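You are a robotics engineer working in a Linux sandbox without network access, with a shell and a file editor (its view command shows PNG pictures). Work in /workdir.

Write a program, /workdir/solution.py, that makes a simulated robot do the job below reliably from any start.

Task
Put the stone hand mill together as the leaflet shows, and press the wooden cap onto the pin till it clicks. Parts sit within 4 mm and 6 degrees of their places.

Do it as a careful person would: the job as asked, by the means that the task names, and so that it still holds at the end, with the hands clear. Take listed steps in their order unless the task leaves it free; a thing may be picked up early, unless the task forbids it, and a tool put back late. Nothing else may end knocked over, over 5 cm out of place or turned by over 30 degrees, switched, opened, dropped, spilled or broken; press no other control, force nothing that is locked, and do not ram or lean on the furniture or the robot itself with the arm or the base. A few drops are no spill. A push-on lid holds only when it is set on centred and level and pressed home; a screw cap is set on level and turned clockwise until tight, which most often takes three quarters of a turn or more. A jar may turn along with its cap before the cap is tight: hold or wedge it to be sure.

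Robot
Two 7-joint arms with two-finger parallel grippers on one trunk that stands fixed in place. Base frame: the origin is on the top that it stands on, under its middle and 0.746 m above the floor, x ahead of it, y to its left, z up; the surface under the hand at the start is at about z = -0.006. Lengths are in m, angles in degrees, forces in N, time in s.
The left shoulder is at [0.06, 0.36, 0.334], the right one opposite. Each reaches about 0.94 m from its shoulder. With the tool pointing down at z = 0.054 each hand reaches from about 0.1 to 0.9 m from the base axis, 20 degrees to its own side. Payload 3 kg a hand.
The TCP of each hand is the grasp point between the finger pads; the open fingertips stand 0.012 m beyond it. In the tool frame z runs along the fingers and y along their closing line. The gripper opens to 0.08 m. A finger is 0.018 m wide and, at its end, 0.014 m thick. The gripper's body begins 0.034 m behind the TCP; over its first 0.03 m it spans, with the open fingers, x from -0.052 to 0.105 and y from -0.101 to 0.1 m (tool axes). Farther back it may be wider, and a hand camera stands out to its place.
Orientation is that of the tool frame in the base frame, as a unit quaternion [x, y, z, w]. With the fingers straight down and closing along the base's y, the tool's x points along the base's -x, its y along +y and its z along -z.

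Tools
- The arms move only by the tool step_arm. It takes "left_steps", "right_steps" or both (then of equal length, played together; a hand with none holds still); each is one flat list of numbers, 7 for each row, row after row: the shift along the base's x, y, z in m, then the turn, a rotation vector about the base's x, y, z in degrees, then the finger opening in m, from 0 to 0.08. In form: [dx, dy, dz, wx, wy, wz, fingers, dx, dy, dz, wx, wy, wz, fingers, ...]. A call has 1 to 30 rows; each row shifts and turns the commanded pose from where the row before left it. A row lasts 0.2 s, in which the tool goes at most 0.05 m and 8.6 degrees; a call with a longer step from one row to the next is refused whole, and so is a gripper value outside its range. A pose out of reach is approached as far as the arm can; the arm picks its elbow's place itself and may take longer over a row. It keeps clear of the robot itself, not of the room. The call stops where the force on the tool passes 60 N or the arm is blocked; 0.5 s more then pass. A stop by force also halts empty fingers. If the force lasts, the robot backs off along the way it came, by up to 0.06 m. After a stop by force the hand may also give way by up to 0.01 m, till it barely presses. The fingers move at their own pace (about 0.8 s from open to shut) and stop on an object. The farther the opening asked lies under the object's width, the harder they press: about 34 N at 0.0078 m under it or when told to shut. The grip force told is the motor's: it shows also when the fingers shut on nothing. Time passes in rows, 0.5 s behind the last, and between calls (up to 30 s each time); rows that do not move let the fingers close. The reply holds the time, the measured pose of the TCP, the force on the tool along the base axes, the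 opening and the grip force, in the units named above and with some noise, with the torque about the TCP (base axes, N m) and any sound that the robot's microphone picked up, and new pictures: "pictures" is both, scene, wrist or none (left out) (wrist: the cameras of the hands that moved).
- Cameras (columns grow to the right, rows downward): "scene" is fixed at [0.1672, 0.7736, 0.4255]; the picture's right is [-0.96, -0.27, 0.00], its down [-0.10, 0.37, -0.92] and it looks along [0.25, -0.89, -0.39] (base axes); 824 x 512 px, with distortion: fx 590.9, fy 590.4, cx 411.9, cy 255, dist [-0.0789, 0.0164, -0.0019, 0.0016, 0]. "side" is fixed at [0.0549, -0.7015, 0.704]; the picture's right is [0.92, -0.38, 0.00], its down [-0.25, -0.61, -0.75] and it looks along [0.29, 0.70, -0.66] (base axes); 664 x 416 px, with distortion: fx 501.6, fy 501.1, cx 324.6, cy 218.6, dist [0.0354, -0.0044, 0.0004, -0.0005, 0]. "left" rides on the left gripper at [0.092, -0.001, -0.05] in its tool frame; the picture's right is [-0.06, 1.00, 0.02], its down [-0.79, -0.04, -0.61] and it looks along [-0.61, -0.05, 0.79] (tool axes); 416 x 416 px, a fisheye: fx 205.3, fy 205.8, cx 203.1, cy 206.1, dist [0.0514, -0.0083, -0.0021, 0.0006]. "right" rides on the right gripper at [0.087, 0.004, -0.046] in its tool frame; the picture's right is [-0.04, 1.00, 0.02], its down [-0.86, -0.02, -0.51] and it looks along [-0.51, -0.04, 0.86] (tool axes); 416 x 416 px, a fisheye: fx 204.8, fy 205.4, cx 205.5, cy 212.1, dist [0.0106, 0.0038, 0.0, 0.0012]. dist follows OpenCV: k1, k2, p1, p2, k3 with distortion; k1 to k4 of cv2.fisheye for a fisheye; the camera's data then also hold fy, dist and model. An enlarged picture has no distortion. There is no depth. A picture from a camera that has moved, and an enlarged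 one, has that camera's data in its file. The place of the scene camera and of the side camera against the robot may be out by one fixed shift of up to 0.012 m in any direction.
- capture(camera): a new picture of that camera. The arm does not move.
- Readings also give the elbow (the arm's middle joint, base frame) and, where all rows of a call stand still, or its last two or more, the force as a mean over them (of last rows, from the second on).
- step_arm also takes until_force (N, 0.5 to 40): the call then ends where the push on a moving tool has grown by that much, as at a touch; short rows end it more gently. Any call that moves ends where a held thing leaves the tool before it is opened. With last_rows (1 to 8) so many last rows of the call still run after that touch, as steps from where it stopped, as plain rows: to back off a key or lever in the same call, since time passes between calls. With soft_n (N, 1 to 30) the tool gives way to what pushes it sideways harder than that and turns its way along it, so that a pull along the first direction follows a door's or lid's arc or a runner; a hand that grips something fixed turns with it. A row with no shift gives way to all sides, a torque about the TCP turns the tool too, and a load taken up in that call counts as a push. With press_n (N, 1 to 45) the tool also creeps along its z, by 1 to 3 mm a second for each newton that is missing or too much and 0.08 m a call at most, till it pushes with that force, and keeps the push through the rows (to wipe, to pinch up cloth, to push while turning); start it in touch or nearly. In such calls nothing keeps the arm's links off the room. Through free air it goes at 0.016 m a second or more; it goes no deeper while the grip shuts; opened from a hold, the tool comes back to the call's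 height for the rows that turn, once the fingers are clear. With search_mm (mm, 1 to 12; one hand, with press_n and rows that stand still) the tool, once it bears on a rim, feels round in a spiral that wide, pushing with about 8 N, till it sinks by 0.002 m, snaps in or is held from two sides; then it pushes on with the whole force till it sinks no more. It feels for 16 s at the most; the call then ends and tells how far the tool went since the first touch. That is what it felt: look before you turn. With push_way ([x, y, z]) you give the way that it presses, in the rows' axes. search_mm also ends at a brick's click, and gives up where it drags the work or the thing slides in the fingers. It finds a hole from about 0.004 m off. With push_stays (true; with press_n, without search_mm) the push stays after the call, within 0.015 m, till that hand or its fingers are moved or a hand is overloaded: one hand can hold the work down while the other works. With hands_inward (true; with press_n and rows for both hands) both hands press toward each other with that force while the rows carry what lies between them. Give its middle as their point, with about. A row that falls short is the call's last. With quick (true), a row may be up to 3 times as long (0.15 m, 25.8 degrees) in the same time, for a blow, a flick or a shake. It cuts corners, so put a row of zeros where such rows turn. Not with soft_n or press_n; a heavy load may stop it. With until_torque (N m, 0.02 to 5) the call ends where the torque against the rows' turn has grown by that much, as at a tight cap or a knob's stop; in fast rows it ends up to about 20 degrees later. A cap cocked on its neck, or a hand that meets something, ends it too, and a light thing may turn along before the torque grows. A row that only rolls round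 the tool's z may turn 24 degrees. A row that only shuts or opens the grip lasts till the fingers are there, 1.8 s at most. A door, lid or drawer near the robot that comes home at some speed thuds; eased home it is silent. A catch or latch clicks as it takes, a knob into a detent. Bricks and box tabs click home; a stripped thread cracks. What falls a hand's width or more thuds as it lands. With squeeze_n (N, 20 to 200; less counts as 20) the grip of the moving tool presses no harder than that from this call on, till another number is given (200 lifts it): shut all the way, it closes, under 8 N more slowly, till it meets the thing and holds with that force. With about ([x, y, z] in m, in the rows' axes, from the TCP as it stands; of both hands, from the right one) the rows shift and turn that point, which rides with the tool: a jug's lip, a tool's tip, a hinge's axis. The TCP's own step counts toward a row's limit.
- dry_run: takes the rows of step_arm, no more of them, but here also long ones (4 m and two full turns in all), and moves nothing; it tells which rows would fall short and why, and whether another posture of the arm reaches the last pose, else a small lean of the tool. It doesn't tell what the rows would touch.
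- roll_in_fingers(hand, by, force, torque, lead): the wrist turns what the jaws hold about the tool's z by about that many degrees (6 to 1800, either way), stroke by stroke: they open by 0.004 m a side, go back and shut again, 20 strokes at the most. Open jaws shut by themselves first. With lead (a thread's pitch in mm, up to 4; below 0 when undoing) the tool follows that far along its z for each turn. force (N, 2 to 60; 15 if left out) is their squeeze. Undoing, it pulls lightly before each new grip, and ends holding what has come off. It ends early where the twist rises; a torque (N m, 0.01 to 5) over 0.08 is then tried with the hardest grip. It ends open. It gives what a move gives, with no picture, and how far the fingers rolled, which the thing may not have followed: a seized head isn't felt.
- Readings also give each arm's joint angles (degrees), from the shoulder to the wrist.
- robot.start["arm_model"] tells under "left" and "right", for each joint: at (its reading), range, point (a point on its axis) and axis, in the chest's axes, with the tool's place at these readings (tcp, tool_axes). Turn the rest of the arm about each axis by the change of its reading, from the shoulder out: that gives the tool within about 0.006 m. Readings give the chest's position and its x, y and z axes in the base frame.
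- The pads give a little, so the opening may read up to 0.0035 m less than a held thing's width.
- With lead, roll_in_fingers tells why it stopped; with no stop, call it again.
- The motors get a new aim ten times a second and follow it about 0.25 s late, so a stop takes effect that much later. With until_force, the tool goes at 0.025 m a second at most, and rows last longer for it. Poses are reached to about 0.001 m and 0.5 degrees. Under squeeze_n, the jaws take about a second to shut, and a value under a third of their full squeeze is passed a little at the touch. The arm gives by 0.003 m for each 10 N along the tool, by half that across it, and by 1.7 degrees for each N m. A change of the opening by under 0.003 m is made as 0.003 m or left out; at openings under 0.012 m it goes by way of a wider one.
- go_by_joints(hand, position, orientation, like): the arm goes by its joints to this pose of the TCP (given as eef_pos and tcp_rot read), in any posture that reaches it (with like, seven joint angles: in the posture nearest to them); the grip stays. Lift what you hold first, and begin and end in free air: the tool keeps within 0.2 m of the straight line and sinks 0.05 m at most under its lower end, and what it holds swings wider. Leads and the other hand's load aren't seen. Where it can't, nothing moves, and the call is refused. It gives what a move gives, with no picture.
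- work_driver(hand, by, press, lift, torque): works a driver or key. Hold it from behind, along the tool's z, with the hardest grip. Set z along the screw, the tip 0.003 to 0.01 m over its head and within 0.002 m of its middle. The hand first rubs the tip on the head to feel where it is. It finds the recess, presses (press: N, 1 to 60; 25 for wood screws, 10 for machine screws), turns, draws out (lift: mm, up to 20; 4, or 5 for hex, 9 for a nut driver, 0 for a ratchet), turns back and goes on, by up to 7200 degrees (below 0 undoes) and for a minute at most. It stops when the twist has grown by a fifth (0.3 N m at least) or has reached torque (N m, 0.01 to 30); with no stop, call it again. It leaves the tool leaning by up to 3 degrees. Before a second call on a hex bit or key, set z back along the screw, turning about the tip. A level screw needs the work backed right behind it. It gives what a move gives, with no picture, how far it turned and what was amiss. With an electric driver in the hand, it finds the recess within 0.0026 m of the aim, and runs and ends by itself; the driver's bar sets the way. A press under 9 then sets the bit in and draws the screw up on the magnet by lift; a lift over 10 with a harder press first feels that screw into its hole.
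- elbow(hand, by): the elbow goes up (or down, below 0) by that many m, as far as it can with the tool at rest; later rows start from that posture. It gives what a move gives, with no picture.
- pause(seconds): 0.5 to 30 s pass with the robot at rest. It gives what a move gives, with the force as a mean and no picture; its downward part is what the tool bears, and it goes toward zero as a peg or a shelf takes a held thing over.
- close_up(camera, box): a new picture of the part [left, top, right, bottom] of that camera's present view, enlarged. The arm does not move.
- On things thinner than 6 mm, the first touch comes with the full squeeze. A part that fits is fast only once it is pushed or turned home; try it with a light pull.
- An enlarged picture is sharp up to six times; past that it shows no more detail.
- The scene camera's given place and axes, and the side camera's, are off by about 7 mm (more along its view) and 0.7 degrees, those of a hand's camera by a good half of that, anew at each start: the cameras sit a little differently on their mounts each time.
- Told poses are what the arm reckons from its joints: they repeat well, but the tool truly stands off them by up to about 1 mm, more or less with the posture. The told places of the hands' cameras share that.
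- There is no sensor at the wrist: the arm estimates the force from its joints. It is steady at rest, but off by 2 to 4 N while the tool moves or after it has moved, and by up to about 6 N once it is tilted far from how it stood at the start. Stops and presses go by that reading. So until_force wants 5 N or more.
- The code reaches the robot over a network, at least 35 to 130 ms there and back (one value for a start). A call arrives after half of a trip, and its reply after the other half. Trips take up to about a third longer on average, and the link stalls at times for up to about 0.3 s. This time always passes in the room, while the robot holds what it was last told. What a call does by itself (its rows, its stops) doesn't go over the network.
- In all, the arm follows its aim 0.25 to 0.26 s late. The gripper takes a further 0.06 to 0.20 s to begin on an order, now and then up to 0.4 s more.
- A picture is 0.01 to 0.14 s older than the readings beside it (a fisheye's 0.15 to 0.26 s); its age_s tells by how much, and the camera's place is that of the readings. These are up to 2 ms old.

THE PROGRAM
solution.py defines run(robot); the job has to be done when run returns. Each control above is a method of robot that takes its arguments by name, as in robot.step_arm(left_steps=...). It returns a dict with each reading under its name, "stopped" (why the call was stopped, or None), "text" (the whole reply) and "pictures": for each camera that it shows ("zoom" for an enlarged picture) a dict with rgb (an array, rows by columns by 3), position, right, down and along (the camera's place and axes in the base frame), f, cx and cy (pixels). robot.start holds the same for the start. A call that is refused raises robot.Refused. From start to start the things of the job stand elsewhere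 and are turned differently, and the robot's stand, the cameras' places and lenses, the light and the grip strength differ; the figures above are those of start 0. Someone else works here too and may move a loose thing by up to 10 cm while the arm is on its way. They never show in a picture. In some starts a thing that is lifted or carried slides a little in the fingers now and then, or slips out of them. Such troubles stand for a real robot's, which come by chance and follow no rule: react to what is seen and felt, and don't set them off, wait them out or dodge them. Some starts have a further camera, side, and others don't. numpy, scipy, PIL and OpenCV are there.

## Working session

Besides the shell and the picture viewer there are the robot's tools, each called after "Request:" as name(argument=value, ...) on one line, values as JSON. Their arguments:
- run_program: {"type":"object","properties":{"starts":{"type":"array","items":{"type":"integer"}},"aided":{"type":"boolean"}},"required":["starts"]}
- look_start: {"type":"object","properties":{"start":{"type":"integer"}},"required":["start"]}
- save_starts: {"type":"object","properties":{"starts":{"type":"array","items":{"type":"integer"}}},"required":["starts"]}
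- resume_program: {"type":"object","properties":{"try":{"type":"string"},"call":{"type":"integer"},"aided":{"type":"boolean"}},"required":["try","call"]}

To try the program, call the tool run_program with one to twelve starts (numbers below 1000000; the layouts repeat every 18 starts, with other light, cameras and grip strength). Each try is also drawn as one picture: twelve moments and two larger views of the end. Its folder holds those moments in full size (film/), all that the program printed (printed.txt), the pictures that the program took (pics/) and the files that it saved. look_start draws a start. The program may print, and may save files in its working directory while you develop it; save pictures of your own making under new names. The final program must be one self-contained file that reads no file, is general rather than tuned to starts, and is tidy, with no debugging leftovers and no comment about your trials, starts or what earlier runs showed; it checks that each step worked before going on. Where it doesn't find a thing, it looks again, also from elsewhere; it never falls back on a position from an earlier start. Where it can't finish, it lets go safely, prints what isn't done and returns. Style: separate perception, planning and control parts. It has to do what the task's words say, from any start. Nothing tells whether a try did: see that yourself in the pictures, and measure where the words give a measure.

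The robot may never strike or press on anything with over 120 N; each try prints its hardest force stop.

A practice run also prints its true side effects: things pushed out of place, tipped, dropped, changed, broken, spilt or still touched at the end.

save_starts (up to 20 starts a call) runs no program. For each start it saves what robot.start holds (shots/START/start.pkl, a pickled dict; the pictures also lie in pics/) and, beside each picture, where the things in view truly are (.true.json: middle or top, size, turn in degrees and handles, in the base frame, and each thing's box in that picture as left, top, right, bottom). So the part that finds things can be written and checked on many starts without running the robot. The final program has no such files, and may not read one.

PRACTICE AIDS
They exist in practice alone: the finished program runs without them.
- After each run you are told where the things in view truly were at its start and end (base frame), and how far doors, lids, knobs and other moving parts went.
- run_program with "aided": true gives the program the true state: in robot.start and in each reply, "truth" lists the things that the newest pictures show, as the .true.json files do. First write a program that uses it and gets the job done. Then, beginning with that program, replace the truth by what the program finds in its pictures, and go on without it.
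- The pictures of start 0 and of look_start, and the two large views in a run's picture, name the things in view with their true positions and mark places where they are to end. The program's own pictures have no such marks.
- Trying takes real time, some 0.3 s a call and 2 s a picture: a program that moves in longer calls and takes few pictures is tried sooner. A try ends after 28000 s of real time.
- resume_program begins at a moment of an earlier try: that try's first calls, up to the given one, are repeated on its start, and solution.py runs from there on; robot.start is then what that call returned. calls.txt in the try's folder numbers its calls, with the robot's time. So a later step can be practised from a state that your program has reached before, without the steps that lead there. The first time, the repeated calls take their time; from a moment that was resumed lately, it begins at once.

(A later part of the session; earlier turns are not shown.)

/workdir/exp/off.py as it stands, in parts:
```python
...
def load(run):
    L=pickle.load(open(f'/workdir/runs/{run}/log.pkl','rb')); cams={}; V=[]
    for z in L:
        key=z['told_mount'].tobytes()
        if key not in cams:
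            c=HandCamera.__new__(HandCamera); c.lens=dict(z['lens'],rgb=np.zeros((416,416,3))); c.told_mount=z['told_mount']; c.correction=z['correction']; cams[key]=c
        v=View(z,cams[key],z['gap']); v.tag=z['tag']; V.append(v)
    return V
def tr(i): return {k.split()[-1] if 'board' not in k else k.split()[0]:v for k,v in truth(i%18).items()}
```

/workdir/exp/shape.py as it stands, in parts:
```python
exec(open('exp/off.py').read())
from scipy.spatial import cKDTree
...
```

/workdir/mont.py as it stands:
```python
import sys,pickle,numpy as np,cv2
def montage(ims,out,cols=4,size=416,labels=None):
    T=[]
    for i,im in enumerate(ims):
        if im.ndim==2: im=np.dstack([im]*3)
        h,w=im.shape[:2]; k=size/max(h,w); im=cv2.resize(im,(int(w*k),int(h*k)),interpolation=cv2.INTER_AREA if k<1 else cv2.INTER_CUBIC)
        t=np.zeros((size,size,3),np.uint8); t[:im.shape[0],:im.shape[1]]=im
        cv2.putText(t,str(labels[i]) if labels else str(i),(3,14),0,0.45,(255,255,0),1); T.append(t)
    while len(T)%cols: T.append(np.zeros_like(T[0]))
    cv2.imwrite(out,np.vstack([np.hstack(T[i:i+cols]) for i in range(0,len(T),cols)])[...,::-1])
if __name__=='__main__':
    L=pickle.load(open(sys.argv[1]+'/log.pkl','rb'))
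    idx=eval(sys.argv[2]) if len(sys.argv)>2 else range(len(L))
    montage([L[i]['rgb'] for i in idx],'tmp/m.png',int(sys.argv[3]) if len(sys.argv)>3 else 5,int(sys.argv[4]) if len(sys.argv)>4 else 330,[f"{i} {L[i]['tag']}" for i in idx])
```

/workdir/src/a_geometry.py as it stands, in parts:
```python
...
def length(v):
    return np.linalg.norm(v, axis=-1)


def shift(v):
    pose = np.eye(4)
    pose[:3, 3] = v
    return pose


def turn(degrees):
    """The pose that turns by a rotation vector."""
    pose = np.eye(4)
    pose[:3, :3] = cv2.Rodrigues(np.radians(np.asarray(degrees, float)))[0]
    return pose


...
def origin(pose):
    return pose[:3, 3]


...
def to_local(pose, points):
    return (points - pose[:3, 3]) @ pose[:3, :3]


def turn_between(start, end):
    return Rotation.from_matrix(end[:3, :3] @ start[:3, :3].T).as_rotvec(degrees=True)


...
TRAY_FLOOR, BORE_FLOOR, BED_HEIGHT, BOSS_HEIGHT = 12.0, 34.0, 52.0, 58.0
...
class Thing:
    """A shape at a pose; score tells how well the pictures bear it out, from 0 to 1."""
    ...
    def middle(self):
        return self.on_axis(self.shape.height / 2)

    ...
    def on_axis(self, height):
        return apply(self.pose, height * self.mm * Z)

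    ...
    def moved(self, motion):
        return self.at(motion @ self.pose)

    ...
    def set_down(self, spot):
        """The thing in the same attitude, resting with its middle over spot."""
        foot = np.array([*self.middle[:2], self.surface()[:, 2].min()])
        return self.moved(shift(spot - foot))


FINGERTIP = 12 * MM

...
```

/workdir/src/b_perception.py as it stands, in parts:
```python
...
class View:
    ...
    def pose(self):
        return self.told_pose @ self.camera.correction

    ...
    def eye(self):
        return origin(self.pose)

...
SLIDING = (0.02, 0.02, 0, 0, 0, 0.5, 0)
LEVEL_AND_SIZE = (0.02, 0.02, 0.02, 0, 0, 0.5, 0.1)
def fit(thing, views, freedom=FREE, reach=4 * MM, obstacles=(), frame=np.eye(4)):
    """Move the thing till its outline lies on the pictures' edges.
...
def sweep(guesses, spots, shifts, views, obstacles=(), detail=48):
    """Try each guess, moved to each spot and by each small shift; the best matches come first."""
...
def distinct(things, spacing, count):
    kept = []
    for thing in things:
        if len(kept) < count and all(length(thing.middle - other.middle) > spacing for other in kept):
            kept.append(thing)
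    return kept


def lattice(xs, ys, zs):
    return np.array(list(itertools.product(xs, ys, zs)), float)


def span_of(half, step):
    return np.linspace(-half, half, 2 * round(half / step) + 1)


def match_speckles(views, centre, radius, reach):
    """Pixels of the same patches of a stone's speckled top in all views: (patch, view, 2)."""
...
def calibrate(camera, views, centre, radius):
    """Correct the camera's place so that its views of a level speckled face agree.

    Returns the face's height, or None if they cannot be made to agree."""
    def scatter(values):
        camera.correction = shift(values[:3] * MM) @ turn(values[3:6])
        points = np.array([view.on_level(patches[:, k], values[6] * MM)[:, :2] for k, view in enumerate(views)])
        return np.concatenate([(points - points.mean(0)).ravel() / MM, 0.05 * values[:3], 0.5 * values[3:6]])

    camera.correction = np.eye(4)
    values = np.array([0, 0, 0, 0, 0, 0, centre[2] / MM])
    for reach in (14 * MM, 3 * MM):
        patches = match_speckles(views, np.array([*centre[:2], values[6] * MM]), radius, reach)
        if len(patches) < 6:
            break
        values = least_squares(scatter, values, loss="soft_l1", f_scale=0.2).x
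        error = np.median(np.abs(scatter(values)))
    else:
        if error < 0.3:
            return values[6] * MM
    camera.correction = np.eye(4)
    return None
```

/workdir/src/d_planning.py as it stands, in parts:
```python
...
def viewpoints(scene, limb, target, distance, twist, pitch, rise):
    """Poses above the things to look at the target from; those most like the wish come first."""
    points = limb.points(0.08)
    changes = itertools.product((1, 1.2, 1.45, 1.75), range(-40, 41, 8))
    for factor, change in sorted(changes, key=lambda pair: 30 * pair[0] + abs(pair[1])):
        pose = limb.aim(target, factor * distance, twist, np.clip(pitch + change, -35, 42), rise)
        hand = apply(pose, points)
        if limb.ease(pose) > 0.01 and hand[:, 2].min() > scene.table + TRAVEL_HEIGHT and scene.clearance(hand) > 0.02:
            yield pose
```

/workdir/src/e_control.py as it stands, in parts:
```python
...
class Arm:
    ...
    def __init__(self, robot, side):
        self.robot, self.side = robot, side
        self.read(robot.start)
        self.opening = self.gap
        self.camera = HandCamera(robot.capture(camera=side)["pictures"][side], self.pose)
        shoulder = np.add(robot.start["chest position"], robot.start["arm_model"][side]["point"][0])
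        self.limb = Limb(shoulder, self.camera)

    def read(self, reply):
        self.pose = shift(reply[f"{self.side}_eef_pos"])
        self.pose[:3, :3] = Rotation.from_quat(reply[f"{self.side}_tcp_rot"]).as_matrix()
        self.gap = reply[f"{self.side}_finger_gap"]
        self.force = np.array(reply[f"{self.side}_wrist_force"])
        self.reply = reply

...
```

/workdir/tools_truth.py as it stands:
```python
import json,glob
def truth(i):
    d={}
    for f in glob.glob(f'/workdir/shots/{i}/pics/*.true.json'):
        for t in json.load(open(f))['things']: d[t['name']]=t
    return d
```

Request:
run_program(starts=[19,21,22,24,25,27,28,29,30,31,32,35], aided=true)

```text
start 19: the program ran to its end; ended at 95 s after 86 calls; force stops 0; side effects: none; picture: runs/011_start19/film.png
truly, at the start (base frame, m): stone mill base middle [0.354, 0.097, 0.028], turned -105.0 degrees; steel pivot pin middle [0.352, -0.1, 0.042], turned -15.0 degrees; upper millstone middle [0.339, 0.367, 0.025], turned -6.0 degrees; wooden bridge middle [0.427, -0.207, 0.014], turned -144.0 degrees; wooden mill handle middle [0.25, -0.26, 0.045], turned -156.0 degrees; wooden pin cap middle [0.191, -0.253, 0.01], turned -56.0 degrees; hand mill leaflet middle [0.584, 0.128, 0.132], turned -91.0 degrees; square beech board middle [0.328, 0.329, 0.005], turned -87.0 degrees; beech socket board middle [0.306, -0.143, 0.011], turned -92.0 degrees
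truly, at the end (base frame, m): stone mill base middle [0.354, 0.097, 0.028], turned -105.0 degrees; steel pivot pin middle [0.352, -0.1, 0.042], turned -15.0 degrees; upper millstone middle [0.339, 0.367, 0.025], turned -6.0 degrees; wooden bridge middle [0.427, -0.207, 0.014], turned -144.0 degrees; wooden mill handle middle [0.25, -0.26, 0.045], turned -156.0 degrees; wooden pin cap middle [0.191, -0.253, 0.01], turned -56.0 degrees; beech socket board middle [0.306, -0.143, 0.011], turned -92.0 degrees; hand mill leaflet middle [0.584, 0.128, 0.132], turned -91.0 degrees
pictures 26 cpu 1

start 21: the program ran to its end; ended at 95 s after 86 calls; force stops 0; side effects: none; picture: runs/011_start21/film.png
truly, at the start (base frame, m): stone mill base middle [0.247, 0.014, 0.026], turned -81.0 degrees; steel pivot pin middle [0.346, -0.182, 0.039], turned 23.0 degrees; upper millstone middle [0.316, 0.283, 0.022], turned -88.0 degrees; wooden bridge middle [0.238, -0.355, 0.013], turned 129.0 degrees; wooden mill handle middle [0.394, -0.202, 0.042], turned -150.0 degrees; wooden pin cap middle [0.399, -0.316, 0.008], turned -78.0 degrees; hand mill leaflet middle [0.544, 0.009, 0.131], turned -90.0 degrees; beech socket board middle [0.292, -0.252, 0.009], turned -89.0 degrees; square beech board middle [0.3, 0.255, 0.003], turned -96.0 degrees
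truly, at the end (base frame, m): stone mill base middle [0.247, 0.014, 0.026], turned -81.0 degrees; steel pivot pin middle [0.346, -0.182, 0.039], turned 23.0 degrees; upper millstone middle [0.316, 0.283, 0.022], turned -88.0 degrees; wooden bridge middle [0.238, -0.355, 0.013], turned 129.0 degrees; wooden mill handle middle [0.394, -0.202, 0.042], turned -150.0 degrees; wooden pin cap middle [0.399, -0.316, 0.008], turned -78.0 degrees; beech socket board middle [0.292, -0.252, 0.009], turned -89.0 degrees; hand mill leaflet middle [0.544, 0.009, 0.131], turned -90.0 degrees
pictures 26 cpu 1

start 22: the program ran to its end; ended at 101 s after 86 calls; force stops 0; side effects: none; picture: runs/011_start22/film.png
truly, at the start (base frame, m): stone mill base middle [0.278, 0.12, 0.02], turned -84.0 degrees; steel pivot pin middle [0.279, -0.118, 0.034], turned -134.0 degrees; upper millstone middle [0.262, 0.374, 0.016], turned 72.0 degrees; wooden bridge middle [0.144, -0.076, 0.006], turned 141.0 degrees; wooden mill handle middle [0.224, -0.274, 0.037], turned -64.0 degrees; wooden pin cap middle [0.324, -0.164, 0.012], turned 93.0 degrees; hand mill leaflet middle [0.515, 0.085, 0.124], turned -92.0 degrees; square beech board middle [0.308, 0.359, -0.004], turned -64.0 degrees; beech socket board middle [0.245, -0.151, 0.003], turned -108.0 degrees
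truly, at the end (base frame, m): stone mill base middle [0.278, 0.12, 0.02], turned -84.0 degrees; steel pivot pin middle [0.279, -0.118, 0.034], turned -134.0 degrees; upper millstone middle [0.262, 0.374, 0.016], turned 72.0 degrees; wooden bridge middle [0.144, -0.076, 0.006], turned 141.0 degrees; wooden mill handle middle [0.224, -0.274, 0.037], turned -64.0 degrees; wooden pin cap middle [0.324, -0.164, 0.012], turned 93.0 degrees; beech socket board middle [0.245, -0.151, 0.003], turned -108.0 degrees; hand mill leaflet middle [0.515, 0.085, 0.124], turned -92.0 degrees
pictures 26 cpu 1

start 24: the program ran to its end; ended at 98 s after 86 calls; force stops 0; side effects: none; picture: runs/011_start24/film.png
truly, at the start (base frame, m): stone mill base middle [0.351, -0.027, 0.019], turned -92.0 degrees; steel pivot pin middle [0.375, -0.245, 0.032], turned -72.0 degrees; upper millstone middle [0.304, 0.245, 0.016], turned 127.0 degrees; wooden bridge middle [0.242, -0.389, 0.002], turned 96.0 degrees; wooden mill handle middle [0.435, -0.235, 0.035], turned -9.0 degrees; wooden pin cap middle [0.217, -0.265, 0.003], turned -156.0 degrees; hand mill leaflet middle [0.611, 0.006, 0.125], turned -85.0 degrees; beech socket board middle [0.337, -0.291, 0.004], turned -85.0 degrees; square beech board middle [0.28, 0.18, -0.003], turned -82.0 degrees
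truly, at the end (base frame, m): stone mill base middle [0.351, -0.027, 0.019], turned -92.0 degrees; steel pivot pin middle [0.375, -0.245, 0.032], turned -72.0 degrees; upper millstone middle [0.304, 0.245, 0.016], turned 127.0 degrees; wooden bridge middle [0.242, -0.389, 0.002], turned 96.0 degrees; wooden mill handle middle [0.435, -0.235, 0.035], turned -9.0 degrees; wooden pin cap middle [0.217, -0.265, 0.003], turned -156.0 degrees; beech socket board middle [0.337, -0.291, 0.004], turned -85.0 degrees; hand mill leaflet middle [0.611, 0.006, 0.125], turned -85.0 degrees
pictures 26 cpu 1

start 25: the program crashed; ended at 0 s after 3 calls; force stops 0; side effects: none; picture: runs/011_start25/film.png
truly, at the start (base frame, m): stone mill base middle [0.263, 0.066, 0.019], turned -112.0 degrees; steel pivot pin middle [0.278, -0.128, 0.033], turned 31.0 degrees; upper millstone middle [0.273, 0.354, 0.015], turned -180.0 degrees; wooden bridge middle [0.345, -0.102, 0.001], turned 103.0 degrees; wooden mill handle middle [0.237, -0.306, 0.036], turned 32.0 degrees; wooden pin cap middle [0.176, -0.109, 0.011], turned 7.0 degrees; hand mill leaflet middle [0.551, -0.003, 0.123], turned -96.0 degrees; square beech board middle [0.29, 0.33, -0.005], turned -99.0 degrees
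truly, at the end (base frame, m): stone mill base middle [0.263, 0.066, 0.019], turned -112.0 degrees; steel pivot pin middle [0.278, -0.128, 0.033], turned 31.0 degrees; upper millstone middle [0.273, 0.354, 0.015], turned -180.0 degrees; wooden bridge middle [0.345, -0.102, 0.001], turned 103.0 degrees; wooden mill handle middle [0.237, -0.306, 0.036], turned 32.0 degrees; wooden pin cap middle [0.176, -0.109, 0.011], turned 7.0 degrees; hand mill leaflet middle [0.551, -0.003, 0.123], turned -96.0 degrees; square beech board middle [0.29, 0.33, -0.005], turned -99.0 degrees
pictures 0 cpu 0
Traceback (most recent call last):
  File "solution.py", line 938, in run
    _run(robot)
    ~~~~^^^^^^^
  File "solution.py", line 909, in run
    a.follow([shift((0.42 - a.pose[2, 3]) * Z) @ a.pose], FREE_SPEED)
    ~~~~~~~~^^^^^^^^^^^^^^^^^^^^^^^^^^^^^^^^^^^^^^^^^^^^^^^^^^^^^^^^^
  File "solution.py", line 855, in follow
    self.read(self.robot.step_arm(**self.steps(rows[first:first + MOST_ROWS]), **options))
              ~~~~~~~~~~~~~~~~~~~^^^^^^^^^^^^^^^^^^^^^^^^^^^^^^^^^^^^^^^^^^^^^^^^^^^^^^^^
Refused: 0.0801 is not a number from 0 to 0.08

start 27: the program ran to its end; ended at 98 s after 86 calls; force stops 0; side effects: none; picture: runs/011_start27/film.png
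truly, at the start (base frame, m): stone mill base middle [0.318, -0.003, 0.024], turned -79.0 degrees; steel pivot pin middle [0.367, -0.19, 0.039], turned 170.0 degrees; upper millstone middle [0.304, 0.253, 0.019], turned 149.0 degrees; wooden bridge middle [0.252, -0.366, 0.003], turned -167.0 degrees; wooden mill handle middle [0.393, -0.211, 0.053], turned -43.0 degrees; wooden pin cap middle [0.363, -0.377, 0.005], turned -162.0 degrees; hand mill leaflet middle [0.6, -0.007, 0.126], turned -91.0 degrees; square beech board middle [0.282, 0.261, -0.002], turned -111.0 degrees; beech socket board middle [0.315, -0.234, 0.006], turned -94.0 degrees
truly, at the end (base frame, m): stone mill base middle [0.318, -0.003, 0.024], turned -79.0 degrees; steel pivot pin middle [0.367, -0.19, 0.039], turned 170.0 degrees; upper millstone middle [0.304, 0.253, 0.019], turned 149.0 degrees; wooden bridge middle [0.252, -0.366, 0.003], turned -167.0 degrees; wooden mill handle middle [0.393, -0.211, 0.053], turned -43.0 degrees; wooden pin cap middle [0.363, -0.377, 0.005], turned -162.0 degrees; beech socket board middle [0.315, -0.234, 0.006], turned -94.0 degrees; hand mill leaflet middle [0.6, -0.007, 0.126], turned -91.0 degrees
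pictures 26 cpu 1

start 28: the program ran to its end; ended at 92 s after 86 calls; force stops 0; side effects: none; picture: runs/011_start28/film.png
truly, at the start (base frame, m): stone mill base middle [0.312, -0.088, 0.026], turned -93.0 degrees; steel pivot pin middle [0.363, -0.265, 0.04], turned 126.0 degrees; upper millstone middle [0.358, 0.152, 0.021], turned -26.0 degrees; wooden bridge middle [0.316, -0.463, 0.006], turned -32.0 degrees; wooden mill handle middle [0.167, -0.261, 0.009], turned 81.0 degrees; wooden pin cap middle [0.387, -0.323, 0.018], turned -103.0 degrees; hand mill leaflet middle [0.603, -0.1, 0.129], turned -100.0 degrees; beech socket board middle [0.313, -0.307, 0.009], turned -95.0 degrees; square beech board middle [0.322, 0.14, 0.001], turned -96.0 degrees
truly, at the end (base frame, m): stone mill base middle [0.312, -0.088, 0.026], turned -93.0 degrees; steel pivot pin middle [0.363, -0.265, 0.04], turned 126.0 degrees; upper millstone middle [0.358, 0.152, 0.021], turned -26.0 degrees; wooden bridge middle [0.316, -0.463, 0.006], turned -32.0 degrees; wooden mill handle middle [0.167, -0.261, 0.009], turned 81.0 degrees; wooden pin cap middle [0.387, -0.323, 0.018], turned -103.0 degrees; beech socket board middle [0.313, -0.307, 0.009], turned -95.0 degrees; hand mill leaflet middle [0.603, -0.1, 0.129], turned -100.0 degrees
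pictures 26 cpu 1

start 29: the program ran to its end; ended at 100 s after 86 calls; force stops 0; side effects: none; picture: runs/011_start29/film.png
truly, at the start (base frame, m): stone mill base middle [0.294, 0.009, 0.023], turned -90.0 degrees; steel pivot pin middle [0.416, -0.241, 0.037], turned -62.0 degrees; upper millstone middle [0.301, 0.272, 0.019], turned -49.0 degrees; wooden bridge middle [0.421, -0.406, 0.009], turned -90.0 degrees; wooden mill handle middle [0.356, -0.317, 0.051], turned 125.0 degrees; wooden pin cap middle [0.199, -0.291, 0.005], turned 81.0 degrees; hand mill leaflet middle [0.604, -0.012, 0.126], turned -90.0 degrees; beech socket board middle [0.356, -0.268, 0.006], turned -111.0 degrees; square beech board middle [0.296, 0.273, -0.002], turned -74.0 degrees
truly, at the end (base frame, m): stone mill base middle [0.294, 0.009, 0.023], turned -90.0 degrees; steel pivot pin middle [0.416, -0.241, 0.037], turned -62.0 degrees; upper millstone middle [0.301, 0.272, 0.019], turned -49.0 degrees; wooden bridge middle [0.421, -0.406, 0.009], turned -90.0 degrees; wooden mill handle middle [0.356, -0.317, 0.051], turned 125.0 degrees; wooden pin cap middle [0.199, -0.291, 0.005], turned 81.0 degrees; beech socket board middle [0.356, -0.268, 0.006], turned -111.0 degrees; hand mill leaflet middle [0.604, -0.012, 0.126], turned -90.0 degrees
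pictures 26 cpu 1

start 30: the program crashed; ended at 0 s after 3 calls; force stops 0; side effects: none; picture: runs/011_start30/film.png
truly, at the start (base frame, m): stone mill base middle [0.32, 0.05, 0.023], turned -94.0 degrees; steel pivot pin middle [0.375, -0.118, 0.037], turned -109.0 degrees; upper millstone middle [0.337, 0.292, 0.02], turned -42.0 degrees; wooden bridge middle [0.476, -0.179, 0.004], turned 90.0 degrees; wooden mill handle middle [0.256, -0.312, 0.007], turned 176.0 degrees; wooden pin cap middle [0.436, -0.287, 0.006], turned 65.0 degrees; hand mill leaflet middle [0.584, 0.145, 0.128], turned -79.0 degrees; beech socket board middle [0.336, -0.166, 0.007], turned -84.0 degrees; square beech board middle [0.305, 0.302, 0.0], turned -103.0 degrees
truly, at the end (base frame, m): stone mill base middle [0.32, 0.05, 0.023], turned -94.0 degrees; steel pivot pin middle [0.375, -0.118, 0.037], turned -109.0 degrees; upper millstone middle [0.337, 0.292, 0.02], turned -42.0 degrees; wooden bridge middle [0.476, -0.179, 0.004], turned 90.0 degrees; wooden mill handle middle [0.256, -0.312, 0.007], turned 176.0 degrees; wooden pin cap middle [0.436, -0.287, 0.006], turned 65.0 degrees; hand mill leaflet middle [0.584, 0.145, 0.128], turned -79.0 degrees; beech socket board middle [0.336, -0.166, 0.007], turned -84.0 degrees; square beech board middle [0.305, 0.302, 0.0], turned -103.0 degrees
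pictures 0 cpu 0
Traceback (most recent call last):
  File "solution.py", line 938, in run
    _run(robot)
    ~~~~^^^^^^^
  File "solution.py", line 909, in run
    a.follow([shift((0.42 - a.pose[2, 3]) * Z) @ a.pose], FREE_SPEED)
    ~~~~~~~~^^^^^^^^^^^^^^^^^^^^^^^^^^^^^^^^^^^^^^^^^^^^^^^^^^^^^^^^^
  File "solution.py", line 855, in follow
    self.read(self.robot.step_arm(**self.steps(rows[first:first + MOST_ROWS]), **options))
              ~~~~~~~~~~~~~~~~~~~^^^^^^^^^^^^^^^^^^^^^^^^^^^^^^^^^^^^^^^^^^^^^^^^^^^^^^^^
Refused: 0.0801 is not a number from 0 to 0.08

start 31: the program ran to its end; ended at 100 s after 86 calls; force stops 0; side effects: none; picture: runs/011_start31/film.png
truly, at the start (base frame, m): stone mill base middle [0.264, 0.031, 0.02], turned -106.0 degrees; steel pivot pin middle [0.308, -0.198, 0.033], turned 146.0 degrees; upper millstone middle [0.344, 0.256, 0.016], turned -105.0 degrees; wooden bridge middle [0.376, -0.169, 0.006], turned 62.0 degrees; wooden mill handle middle [0.352, -0.286, 0.036], turned -1.0 degrees; wooden pin cap middle [0.131, -0.239, 0.003], turned 106.0 degrees; hand mill leaflet middle [0.573, 0.026, 0.125], turned -96.0 degrees; square beech board middle [0.313, 0.255, -0.003], turned -95.0 degrees; beech socket board middle [0.257, -0.232, 0.004], turned -101.0 degrees
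truly, at the end (base frame, m): stone mill base middle [0.264, 0.031, 0.02], turned -106.0 degrees; steel pivot pin middle [0.308, -0.198, 0.033], turned 146.0 degrees; upper millstone middle [0.344, 0.256, 0.016], turned -105.0 degrees; wooden bridge middle [0.376, -0.169, 0.006], turned 62.0 degrees; wooden mill handle middle [0.352, -0.286, 0.036], turned -1.0 degrees; wooden pin cap middle [0.131, -0.239, 0.003], turned 106.0 degrees; beech socket board middle [0.257, -0.232, 0.004], turned -101.0 degrees; hand mill leaflet middle [0.573, 0.026, 0.125], turned -96.0 degrees
  left survey 0 -0.11;  right cal 0 -0.13;  right cal 0 -0.12;  right cal 0 -0.19;  right survey 0 0.1;pictures 26 cpu 1

start 32: the program ran to its end; ended at 98 s after 86 calls; force stops 0; side effects: none; picture: runs/011_start32/film.png
truly, at the start (base frame, m): stone mill base middle [0.284, 0.018, 0.02], turned -97.0 degrees; steel pivot pin middle [0.301, -0.179, 0.034], turned -122.0 degrees; upper millstone middle [0.253, 0.27, 0.016], turned -62.0 degrees; wooden bridge middle [0.166, -0.208, 0.006], turned 34.0 degrees; wooden mill handle middle [0.42, -0.173, 0.037], turned -137.0 degrees; wooden pin cap middle [0.34, -0.21, 0.013], turned -100.0 degrees; hand mill leaflet middle [0.564, 0.022, 0.125], turned -89.0 degrees; square beech board middle [0.284, 0.234, -0.003], turned -75.0 degrees; beech socket board middle [0.287, -0.221, 0.004], turned -85.0 degrees
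truly, at the end (base frame, m): stone mill base middle [0.284, 0.018, 0.02], turned -97.0 degrees; steel pivot pin middle [0.301, -0.179, 0.034], turned -122.0 degrees; upper millstone middle [0.253, 0.27, 0.016], turned -62.0 degrees; wooden bridge middle [0.166, -0.208, 0.006], turned 34.0 degrees; wooden mill handle middle [0.42, -0.173, 0.037], turned -137.0 degrees; wooden pin cap middle [0.34, -0.21, 0.013], turned -100.0 degrees; beech socket board middle [0.287, -0.221, 0.004], turned -85.0 degrees; hand mill leaflet middle [0.564, 0.022, 0.125], turned -89.0 degrees
pictures 26 cpu 1

start 35: the program crashed; ended at 0 s after 3 calls; force stops 0; side effects: none; picture: runs/011_start35/film.png
truly, at the start (base frame, m): stone mill base middle [0.28, -0.225, 0.024], turned -115.0 degrees; steel pivot pin middle [0.309, -0.447, 0.037], turned -67.0 degrees; upper millstone middle [0.265, -0.006, 0.02], turned -155.0 degrees; wooden bridge middle [0.131, -0.567, 0.004], turned 137.0 degrees; wooden mill handle middle [0.374, -0.412, 0.041], turned -32.0 degrees; wooden pin cap middle [0.271, -0.552, 0.016], turned -45.0 degrees; hand mill leaflet middle [0.558, -0.29, 0.127], turned -90.0 degrees; beech socket board middle [0.268, -0.496, 0.007], turned -86.0 degrees; square beech board middle [0.285, -0.004, 0.0], turned -97.0 degrees
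truly, at the end (base frame, m): stone mill base middle [0.28, -0.225, 0.024], turned -115.0 degrees; steel pivot pin middle [0.309, -0.447, 0.037], turned -67.0 degrees; upper millstone middle [0.265, -0.006, 0.02], turned -155.0 degrees; wooden bridge middle [0.131, -0.567, 0.004], turned 137.0 degrees; wooden mill handle middle [0.374, -0.412, 0.041], turned -32.0 degrees; wooden pin cap middle [0.271, -0.552, 0.016], turned -45.0 degrees; hand mill leaflet middle [0.558, -0.29, 0.127], turned -90.0 degrees; beech socket board middle [0.268, -0.496, 0.007], turned -86.0 degrees; square beech board middle [0.285, -0.004, 0.0], turned -97.0 degrees
pictures 0 cpu 0
Traceback (most recent call last):
  File "solution.py", line 938, in run
    _run(robot)
    ~~~~^^^^^^^
  File "solution.py", line 909, in run
    a.follow([shift((0.42 - a.pose[2, 3]) * Z) @ a.pose], FREE_SPEED)
    ~~~~~~~~^^^^^^^^^^^^^^^^^^^^^^^^^^^^^^^^^^^^^^^^^^^^^^^^^^^^^^^^^
  File "solution.py", line 855, in follow
    self.read(self.robot.step_arm(**self.steps(rows[first:first + MOST_ROWS]), **options))
              ~~~~~~~~~~~~~~~~~~~^^^^^^^^^^^^^^^^^^^^^^^^^^^^^^^^^^^^^^^^^^^^^^^^^^^^^^^^
Refused: 0.0801 is not a number from 0 to 0.08
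```

```bash
cd /workdir && sed -i 's/        self.opening = self.gap$/        self.opening = WIDE_OPEN/' src/e_control.py && sed -i 's/^FINGERTIP = 12 \* MM/FINGERTIP, WIDE_OPEN = 12 * MM, 80 * MM/' src/a_geometry.py && sed -i 's/limb.points(0.08)/limb.points(WIDE_OPEN)/' src/d_planning.py && cat > exp/t2.py <<'EOF'
exec(open('exp/off.py').read())
def rest(kind,scale,att,yaws): return [Thing(kind,turn(y*Z)@turn(att),scale).set_down(0*Z) for y in yaws]
def rep(tag,c,true,t0,tol=0.012):
    ok=[i for i,t in enumerate(c) if length((t.middle-true)[:2])<tol]; bad=[t for t in c if length((t.middle-true)[:2])>=tol]
    print(f"{tag}:#{ok[0] if ok else None} {c[ok[0]].score if ok else 0:.2f}/{bad[0].score:.2f} e{length((c[ok[0]].middle-true)[:3 if tol<0.02 else 2])*1e3 if ok else 0:.0f} {time.time()-t0:.1f}s",end=' | ')
for run in sorted(glob.glob('runs/011_*')):
    n=int(run.split('start')[1]); V=load(run[5:]); T=tr(n)
    if not V: continue
    print(n,end=' ')
    ov=[v for v in V if v.tag=='left over']; t0=time.time()
    c=distinct(sweep([Thing('base',np.eye(4),s) for s in np.arange(0.88,1.13,0.03)],lattice(np.arange(0.18,0.5,0.06),np.arange(-0.36,0.37,0.06),[-0.005]),lattice(span_of(0.03,0.003),span_of(0.03,0.003),[0]),ov,detail=120),0.03,5)
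    rep('base',c,T['base']['centre'],t0); base=fit(c[0],ov,LEVEL_AND_SIZE); t0=time.time()
    c=distinct(sweep([Thing('leaflet',turn(y*Z)) for y in range(-20,21,2)],lattice(np.arange(0.36,0.62,0.06),base.middle[1]+span_of(0.18,0.06),[-0.005]),lattice(span_of(0.03,0.003),span_of(0.03,0.003),[-0.005,0.005]),ov,detail=120),0.03,5)
    rep('leaf',c,np.array(T['leaflet']['centre'])-0.0965*turn((T['leaflet']['yaw']+90)*Z)[:3,0],t0,0.02)
    for h in ('left','right'):
        cal=[v for v in V if v.tag==h+' cal']; z=calibrate(cal[0].camera,cal,base.on_axis(BED_HEIGHT),0.048*base.scale)
        base=fit(base.moved(shift((z-base.on_axis(BED_HEIGHT)[2])*Z)),cal,LEVEL_AND_SIZE,reach=0.008); print(f'{h[0]} s={base.scale:.3f} dz={(base.on_axis(BED_HEIGHT)[2]-z)*1e3:.2f} {base.score:.2f}',end=' ')
    s=base.scale; tz=base.pose[2,3]; print('true',round(T['base']['size'][0]/0.21,3)); print('   ',end='')
    for kind,name,G,h in (('stone','millstone',rest('stone',s,0*Z,range(0,360,15)),1),('board','square',[g for k in (0.92,0.96,1,1.04,1.08) for g in rest('board',k,0*Z,range(0,90,3))],1),('board','beech',rest('board',s,0*Z,range(0,90,2)),-1),('pin','pin',rest('pin',s,0*Z,[0]),-1),('cap','cap',rest('cap',s,0*Z,[0]),-1),('bridge','bridge',rest('bridge',s,0*Z,range(0,180,8)),-1),('handle','handle',rest('handle',s,0*Z,[0])+rest('handle',s,86*Y,range(0,360,10)),-1)):
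        sv=[v for v in V if v.tag==('left' if h>0 else 'right')+' survey']; t0=time.time()
        c=distinct(sweep(G,lattice(np.arange(0.12,0.55,0.06),base.middle[1]+h*np.arange(0.06,0.55,0.06),[tz]),lattice(span_of(0.03,0.003),span_of(0.03,0.003),[0,0.01] if kind!='board' else [0]),sv,[base]),0.02,12)
        rep(name[:6],c,T[name]['centre'],t0)
    print()
EOF
python3 exp/t2.py
```

```text
19 base:#0 0.55/0.37 e4 0.9s | leaf:#0 0.47/0.36 e7 1.0s | l s=0.997 dz=-0.15 0.72 r s=0.995 dz=-0.32 0.79 true 0.995
   millst:#0 0.58/0.36 e2 2.9s | square:#0 0.59/0.41 e2 8.6s | beech:#0 0.66/0.46 e8 2.7s | pin:#0 0.51/0.39 e11 0.2s | cap:#1 0.61/0.62 e1 0.3s | bridge:#0 0.55/0.42 e3 1.8s | handle:#0 0.53/0.42 e2 3.1s | 
21 base:#0 0.58/0.38 e4 0.7s | leaf:#0 0.49/0.39 e6 1.0s | l s=0.952 dz=-0.19 0.73 r s=0.952 dz=-0.14 0.77 true 0.952
   millst:#0 0.65/0.37 e2 2.9s | square:#0 0.52/0.45 e1 9.4s | beech:#0 0.59/0.44 e6 2.7s | pin:#0 0.54/0.48 e2 0.3s | cap:#0 0.74/0.63 e3 0.3s | bridge:#0 0.64/0.43 e7 2.2s | handle:#0 0.47/0.44 e1 3.8s | 
22 base:#0 0.58/0.41 e6 0.7s | leaf:#0 0.54/0.40 e8 1.0s | Traceback (most recent call last):
  File "/workdir/exp/t2.py", line 17, in <module>
    base=fit(base.moved(shift((z-base.on_axis(BED_HEIGHT)[2])*Z)),cal,LEVEL_AND_SIZE,reach=0.008); print(f'{h[0]} s={base.scale:.3f} dz={(base.on_axis(BED_HEIGHT)[2]-z)*1e3:.2f} {base.score:.2f}',end=' ')
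                               ~^~~~~~~~~~~~~~~~~~~~~~~~~~~~
TypeError: unsupported operand type(s) for -: 'NoneType' and 'float'
```

```bash
cd /workdir && python3 mont.py runs/011_start22 "range(26)" 7 270
```

```text
(no output)
```

View /workdir/tmp/m.png

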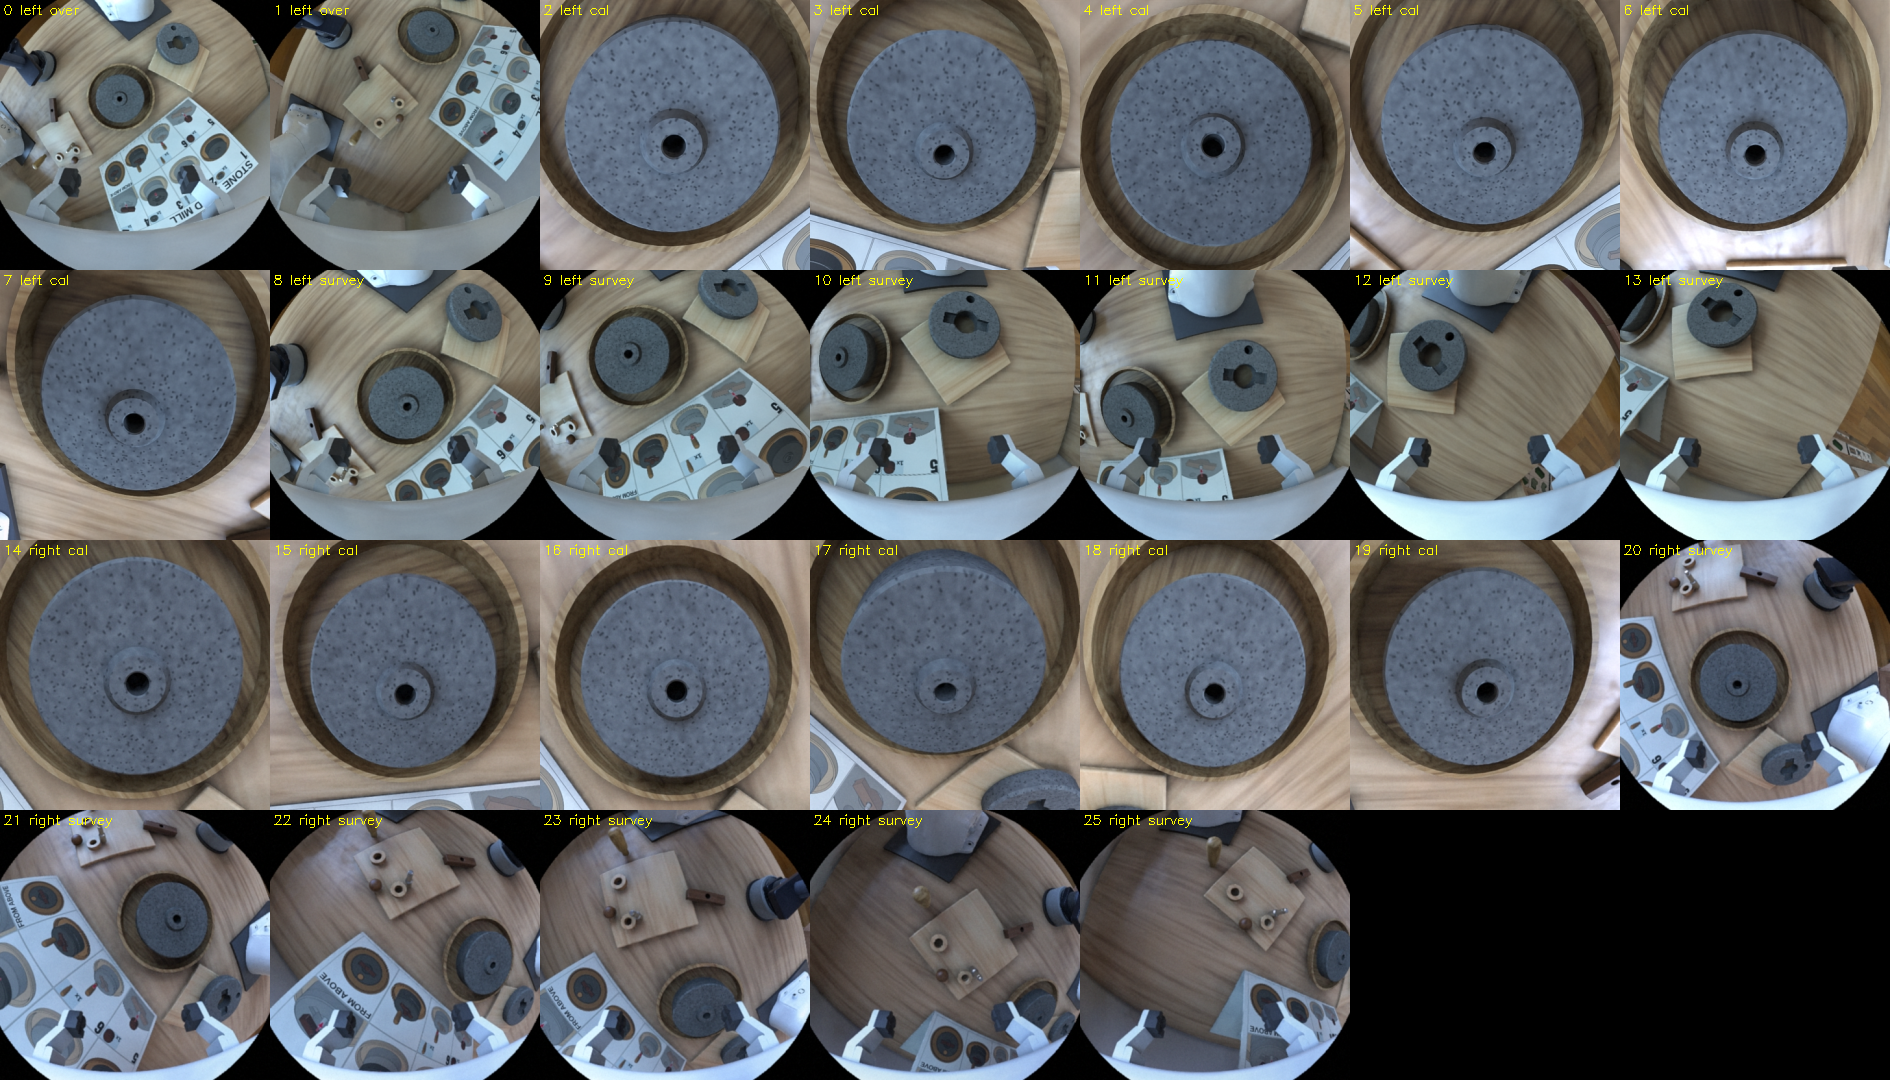

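```bash
cd /workdir && cat > tmp/t.py <<'EOF'
exec(open('exp/off.py').read())
for run in sorted(glob.glob('runs/011_*')):
    n=int(run.split('start')[1]); V=load(run[5:]); T=tr(n)
    if not V: continue
    for h in ('left','right'):
        cal=[v for v in V if v.tag==h+' cal']; c=np.array(T['base']['centre'])+[0.004,0.004,0.023]
        print(n,h,[len(match_speckles(cal,c+dz*Z,0.048,r)) for dz in (-0.01,0,0.01) for r in (0.014,0.025)],calibrate(cal[0].camera,cal,c,0.048),origin(cal[0].camera.correction)*1e3,turn_between(np.eye(4),cal[0].camera.correction))
EOF
python3 tmp/t.py
```

```text
19 left [24, 24, 24, 24, 24, 24] 0.05151115781484206 [ 3.1202 -0.7789  1.278 ] [ 0.0011 -0.3842 -0.6432]
19 right [24, 24, 24, 24, 22, 22] 0.050547831054090324 [-2.131   2.4573  0.5662] [-0.0021  0.0584 -0.2442]
21 left [24, 24, 24, 24, 23, 23] 0.04802270428175949 [-1.4357  0.7134  3.5627] [-0.0592 -0.1079  0.6792]
21 right [24, 24, 24, 24, 24, 24] 0.048122660200883564 [ 4.6749 -1.1613  1.2243] [ 0.0553 -0.1678  0.5443]
22 left [24, 24, 24, 24, 0, 24] 0.04301788345747447 [0.1426 2.5342 5.7594] [-0.2161  0.5212 -0.2716]
22 right [24, 24, 24, 24, 24, 24] 0.04292887808283142 [0.7079 2.8377 5.3556] [-0.3287 -0.3653  1.0313]
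24 left [6, 24, 24, 24, 24, 24] 0.04013497904721011 [-0.0775 -5.733   2.706 ] [-0.1396 -0.5944 -0.055 ]
24 right [24, 24, 24, 24, 23, 23] 0.040632892683213184 [-3.7596  1.3367 -4.9812] [0.414  0.007  0.3249]
27 left [8, 22, 24, 24, 24, 24] 0.048637729282314114 [ 5.3209 -1.6678 12.1909] [-0.2185 -0.015  -0.0501]
27 right [24, 24, 24, 24, 24, 24] 0.049163805143052866 [-2.7795  2.6512 -5.0594] [0.3226 0.1401 0.2844]
28 left [24, 24, 24, 24, 0, 23] 0.05050893881450914 [-4.2043  5.285   0.9004] [-0.4248  0.1321 -0.1794]
28 right [24, 24, 24, 24, 24, 24] 0.04956724539468832 [-1.3475 -1.2393  1.4108] [-0.0496  0.0253 -0.0796]
29 left [1, 24, 24, 24, 24, 24] 0.046617744060623856 [ 6.311  -0.8909  0.523 ] [ 0.2852 -0.3501  0.4048]
29 right [24, 24, 24, 24, 24, 24] 0.047025508106772355 [-2.2033  4.6037  3.4336] [0.1468 0.5797 0.3812]
31 left [1, 24, 24, 24, 24, 24] 0.042296488776821205 [  2.4097  -4.6789 -10.4345] [ 0.1791 -0.288   0.1497]
31 right [24, 24, 24, 24, 24, 24] 0.04230908088721123 [-0.0542 -2.1257  4.3139] [0.314  0.0297 0.4831]
32 left [4, 24, 24, 24, 23, 23] 0.043168543902443096 [ 5.9883 -0.3907 -7.1201] [ 0.0989 -0.1745 -0.0693]
32 right [24, 24, 24, 24, 24, 24] 0.04342501338471972 [-3.5054 -2.0455  0.3055] [-0.4923 -0.2372 -0.0653]
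```

```bash
cd /workdir && sed -i 's/for reach in (14 \* MM, 3 \* MM):/for reach in (32 * MM, 3 * MM):/' src/b_perception.py && python3 exp/t2.py
```

```text
19 base:#0 0.55/0.37 e4 0.7s | leaf:#0 0.47/0.36 e7 0.8s | l s=0.997 dz=-0.15 0.72 r s=0.995 dz=-0.32 0.79 true 0.995
   millst:#0 0.58/0.36 e2 2.6s | square:#0 0.59/0.41 e2 8.1s | beech:#0 0.66/0.46 e8 2.7s | pin:#0 0.51/0.39 e11 0.3s | cap:#1 0.61/0.62 e1 0.3s | bridge:#0 0.55/0.42 e3 2.1s | handle:#0 0.53/0.42 e2 3.3s | 
21 base:#0 0.58/0.38 e4 0.6s | leaf:#0 0.49/0.39 e6 0.9s | l s=0.952 dz=-0.19 0.73 r s=0.952 dz=-0.14 0.77 true 0.952
   millst:#0 0.65/0.37 e2 2.9s | square:#0 0.52/0.45 e1 10.3s | beech:#0 0.59/0.44 e6 2.8s | pin:#0 0.54/0.48 e2 0.3s | cap:#0 0.74/0.63 e3 0.3s | bridge:#0 0.64/0.43 e7 2.0s | handle:#0 0.47/0.44 e1 3.1s | 
22 base:#0 0.58/0.41 e6 0.6s | leaf:#0 0.54/0.40 e8 0.9s | l s=0.997 dz=-0.09 0.73 r s=0.996 dz=0.08 0.70 true 0.995
   millst:#0 0.64/0.40 e2 3.2s | square:#0 0.54/0.45 e3 9.9s | beech:#0 0.58/0.43 e7 2.7s | pin:#0 0.48/0.41 e10 0.3s | cap:#0 0.66/0.64 e1 0.3s | bridge:#0 0.54/0.46 e7 2.2s | handle:#0 0.54/0.45 e2 3.5s | 
24 base:#0 0.58/0.37 e4 0.7s | leaf:#0 0.48/0.34 e5 1.0s | l s=0.931 dz=0.04 0.70 r s=0.927 dz=-0.11 0.76 true 0.929
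   millst:#0 0.57/0.36 e2 2.6s | Traceback (most recent call last):
  File "/workdir/exp/t2.py", line 22, in <module>
    rep(name[:6],c,T[name]['centre'],t0)
                   ~^^^^^^
KeyError: 'square'
```

```bash
cd /workdir && sed -i 's/        rep(name\[:6\]/        if name in T: rep(name[:6]/' exp/t2.py && python3 exp/t2.py | tail -12
```

```text
24 base:#0 0.58/0.37 e4 0.7s | leaf:#0 0.48/0.34 e5 1.2s | l s=0.931 dz=0.04 0.70 r s=0.927 dz=-0.11 0.76 true 0.929
   millst:#0 0.57/0.36 e2 2.7s | beech:#0 0.59/0.39 e7 2.8s | pin:#0 0.50/0.41 e10 0.2s | cap:#0 0.74/0.65 e3 0.3s | bridge:#0 0.56/0.42 e10 2.1s | handle:#0 0.48/0.46 e1 3.4s | 
27 base:#0 0.56/0.42 e7 0.6s | leaf:#0 0.46/0.38 e4 1.0s | l s=1.070 dz=0.01 0.79 r s=1.075 dz=-0.20 0.62 true 1.071
   millst:#0 0.66/0.33 e1 2.8s | square:#0 0.58/0.38 e1 8.9s | beech:#0 0.64/0.45 e8 2.5s | pin:#0 0.53/0.39 e3 0.2s | cap:#0 0.71/0.62 e2 0.2s | bridge:#0 0.58/0.43 e3 2.0s | handle:#0 0.49/0.42 e3 2.9s | 
28 base:#0 0.57/0.39 e10 0.6s | leaf:#0 0.46/0.33 e10 1.0s | l s=0.998 dz=6.03 0.21 r s=1.028 dz=-0.15 0.73 true 1.029
   millst:#0 0.60/0.37 e4 2.6s | beech:#0 0.66/0.45 e8 2.6s | pin:#0 0.51/0.40 e4 0.2s | cap:#0 0.66/0.60 e1 0.2s | bridge:#0 0.52/0.43 e1 2.1s | handle:#None 0.00/0.48 e0 3.6s | 
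29 base:#0 0.58/0.39 e8 0.6s | leaf:#0 0.50/0.35 e7 0.9s | l s=1.028 dz=-0.21 0.73 r s=1.027 dz=-0.12 0.68 true 1.029
   millst:#0 0.64/0.41 e2 2.5s | square:#0 0.55/0.39 e4 7.8s | beech:#0 0.59/0.42 e8 2.3s | pin:#0 0.51/0.41 e3 0.2s | cap:#0 0.71/0.51 e3 0.2s | bridge:#0 0.61/0.41 e4 1.6s | handle:#0 0.52/0.49 e1 2.8s | 
31 base:#0 0.57/0.37 e9 0.5s | leaf:#0 0.47/0.35 e8 0.8s | l s=0.920 dz=-0.02 0.29 r s=0.964 dz=-0.24 0.72 true 0.962
   millst:#0 0.66/0.39 e3 2.7s | square:#0 0.51/0.44 e2 7.7s | beech:#0 0.62/0.42 e7 2.5s | pin:#0 0.46/0.39 e2 0.2s | cap:#1 0.58/0.60 e4 0.2s | bridge:#0 0.55/0.41 e5 1.7s | handle:#0 0.52/0.43 e1 2.8s | 
32 base:#0 0.57/0.37 e4 0.6s | leaf:#0 0.53/0.35 e8 0.8s | l s=0.979 dz=-0.07 0.74 r s=0.979 dz=-0.10 0.73 true 0.981
   millst:#0 0.66/0.38 e1 2.7s | square:#0 0.53/0.43 e2 9.1s | beech:#0 0.65/0.45 e7 2.8s | pin:#0 0.48/0.40 e3 0.2s | cap:#0 0.71/0.64 e1 0.2s | bridge:#0 0.58/0.47 e5 2.1s | handle:#0 0.55/0.49 e1 3.7s | 
```

```bash
cd /workdir && cat > tmp/t.py <<'EOF'
exec(open('exp/off.py').read())
for n in range(18):
    T=tr(n)
    if 'beech' in T:
        b=T['beech']; s=T['base']['size'][0]/0.21
        print(n,to_local(shift(b['centre'])@turn(b['yaw']*Z),np.array(T['pin']['centre']))[:2]/s*1e3,round(b['size'][0]/s,4),end='; ')
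print()
ims=[]
for run in sorted(glob.glob('runs/011_*')):
    n=int(run.split('start')[1]); V=load(run[5:]); T=tr(n)
    if not V: continue
    cal=[v for v in V if v.tag=='right cal']; s=T['base']['size'][0]/0.21; z=calibrate(cal[0].camera,cal,np.array(T['base']['centre'])+0.023*Z,0.048)-0.052*s
    sv=[v for v in V if v.tag=='right survey']; b=T['beech']; B=fit(Thing('board',shift([*b['centre'][:2],z])@turn(b['yaw']*Z),s),sv,SLIDING)
    c=distinct(sweep([Thing('socket',np.eye(4),s)],B.on_axis(10)+lattice(span_of(0.06,0.06),span_of(0.06,0.06),[0]),lattice(span_of(0.03,0.002),span_of(0.03,0.002),[0]),sv),0.02,3)
    print(n,round(B.score,2),[(np.round(to_local(B.pose,t.middle)[:2]/s*1e3),round(float(t.score),2),round(fit(t,sv,SLIDING).score,2)) for t in c])
V=load('010_start23'); montage([v.picture['rgb'] for v in V if v.tag=='bridge'],'tmp/m.png',4,400)
EOF
python3 tmp/t.py
```

```text
0 [-44.5881  45.2111] 0.1804; 1 [-44.7925  44.6841] 0.1799; 2 [-20.0642  37.2   ] 0.1803; 3 [-72.4993  57.9741] 0.1806; 4 [-42.0919  22.2443] 0.1799; 6 [-45.7833  45.0849] 0.1798; 8 [-45.247  45.05 ] 0.1801; 9 [-44.3521  45.5504] 0.1801; 10 [-44.9147  44.8673] 0.1799; 11 [-45.4113  45.0517] 0.1799; 12 [-44.7253  44.8721] 0.1793; 13 [-44.8138  45.3012] 0.1799; 14 [-41.4087  17.9492] 0.1804; 15 [-18.6038  36.7036] 0.1798; 16 [-60.1823  62.3008] 0.1799; 17 [-45.8025  44.1082] 0.1801; 
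19 0.49 [(array([45., 45.]), 0.62, 0.45), (array([-46.,  47.]), 0.45, 0.32), (array([25., 51.]), 0.35, 0.18)]
21 0.48 [(array([45., 48.]), 0.63, 0.44), (array([-46.,  45.]), 0.59, 0.49), (array([ 81., -77.]), 0.39, 0.24)]
22 0.47 [(array([-45.,  46.]), 0.65, 0.41), (array([44., 45.]), 0.63, 0.43), (array([-33., -90.]), 0.34, 0.16)]
24 0.49 [(array([45., 48.]), 0.63, 0.48), (array([-48.,  48.]), 0.49, 0.42), (array([  60., -101.]), 0.36, 0.21)]
27 0.6 [(array([45., 47.]), 0.63, 0.46), (array([-45.,  45.]), 0.45, 0.34), (array([-34.,  72.]), 0.33, 0.14)]
28 0.54 [(array([45., 47.]), 0.63, 0.45), (array([ 7., 75.]), 0.46, 0.23), (array([-43.,  45.]), 0.44, 0.3)]
29 0.48 [(array([43., 46.]), 0.52, 0.42), (array([-48.,  44.]), 0.47, 0.37), (array([24., 19.]), 0.26, 0.12)]
31 0.46 [(array([44., 45.]), 0.61, 0.4), (array([-47.,  46.]), 0.42, 0.25), (array([-78., -77.]), 0.25, 0.1)]
32 0.47 [(array([-45.,  47.]), 0.64, 0.57), (array([45., 47.]), 0.62, 0.43), (array([-5., 56.]), 0.56, 0.31)]
```

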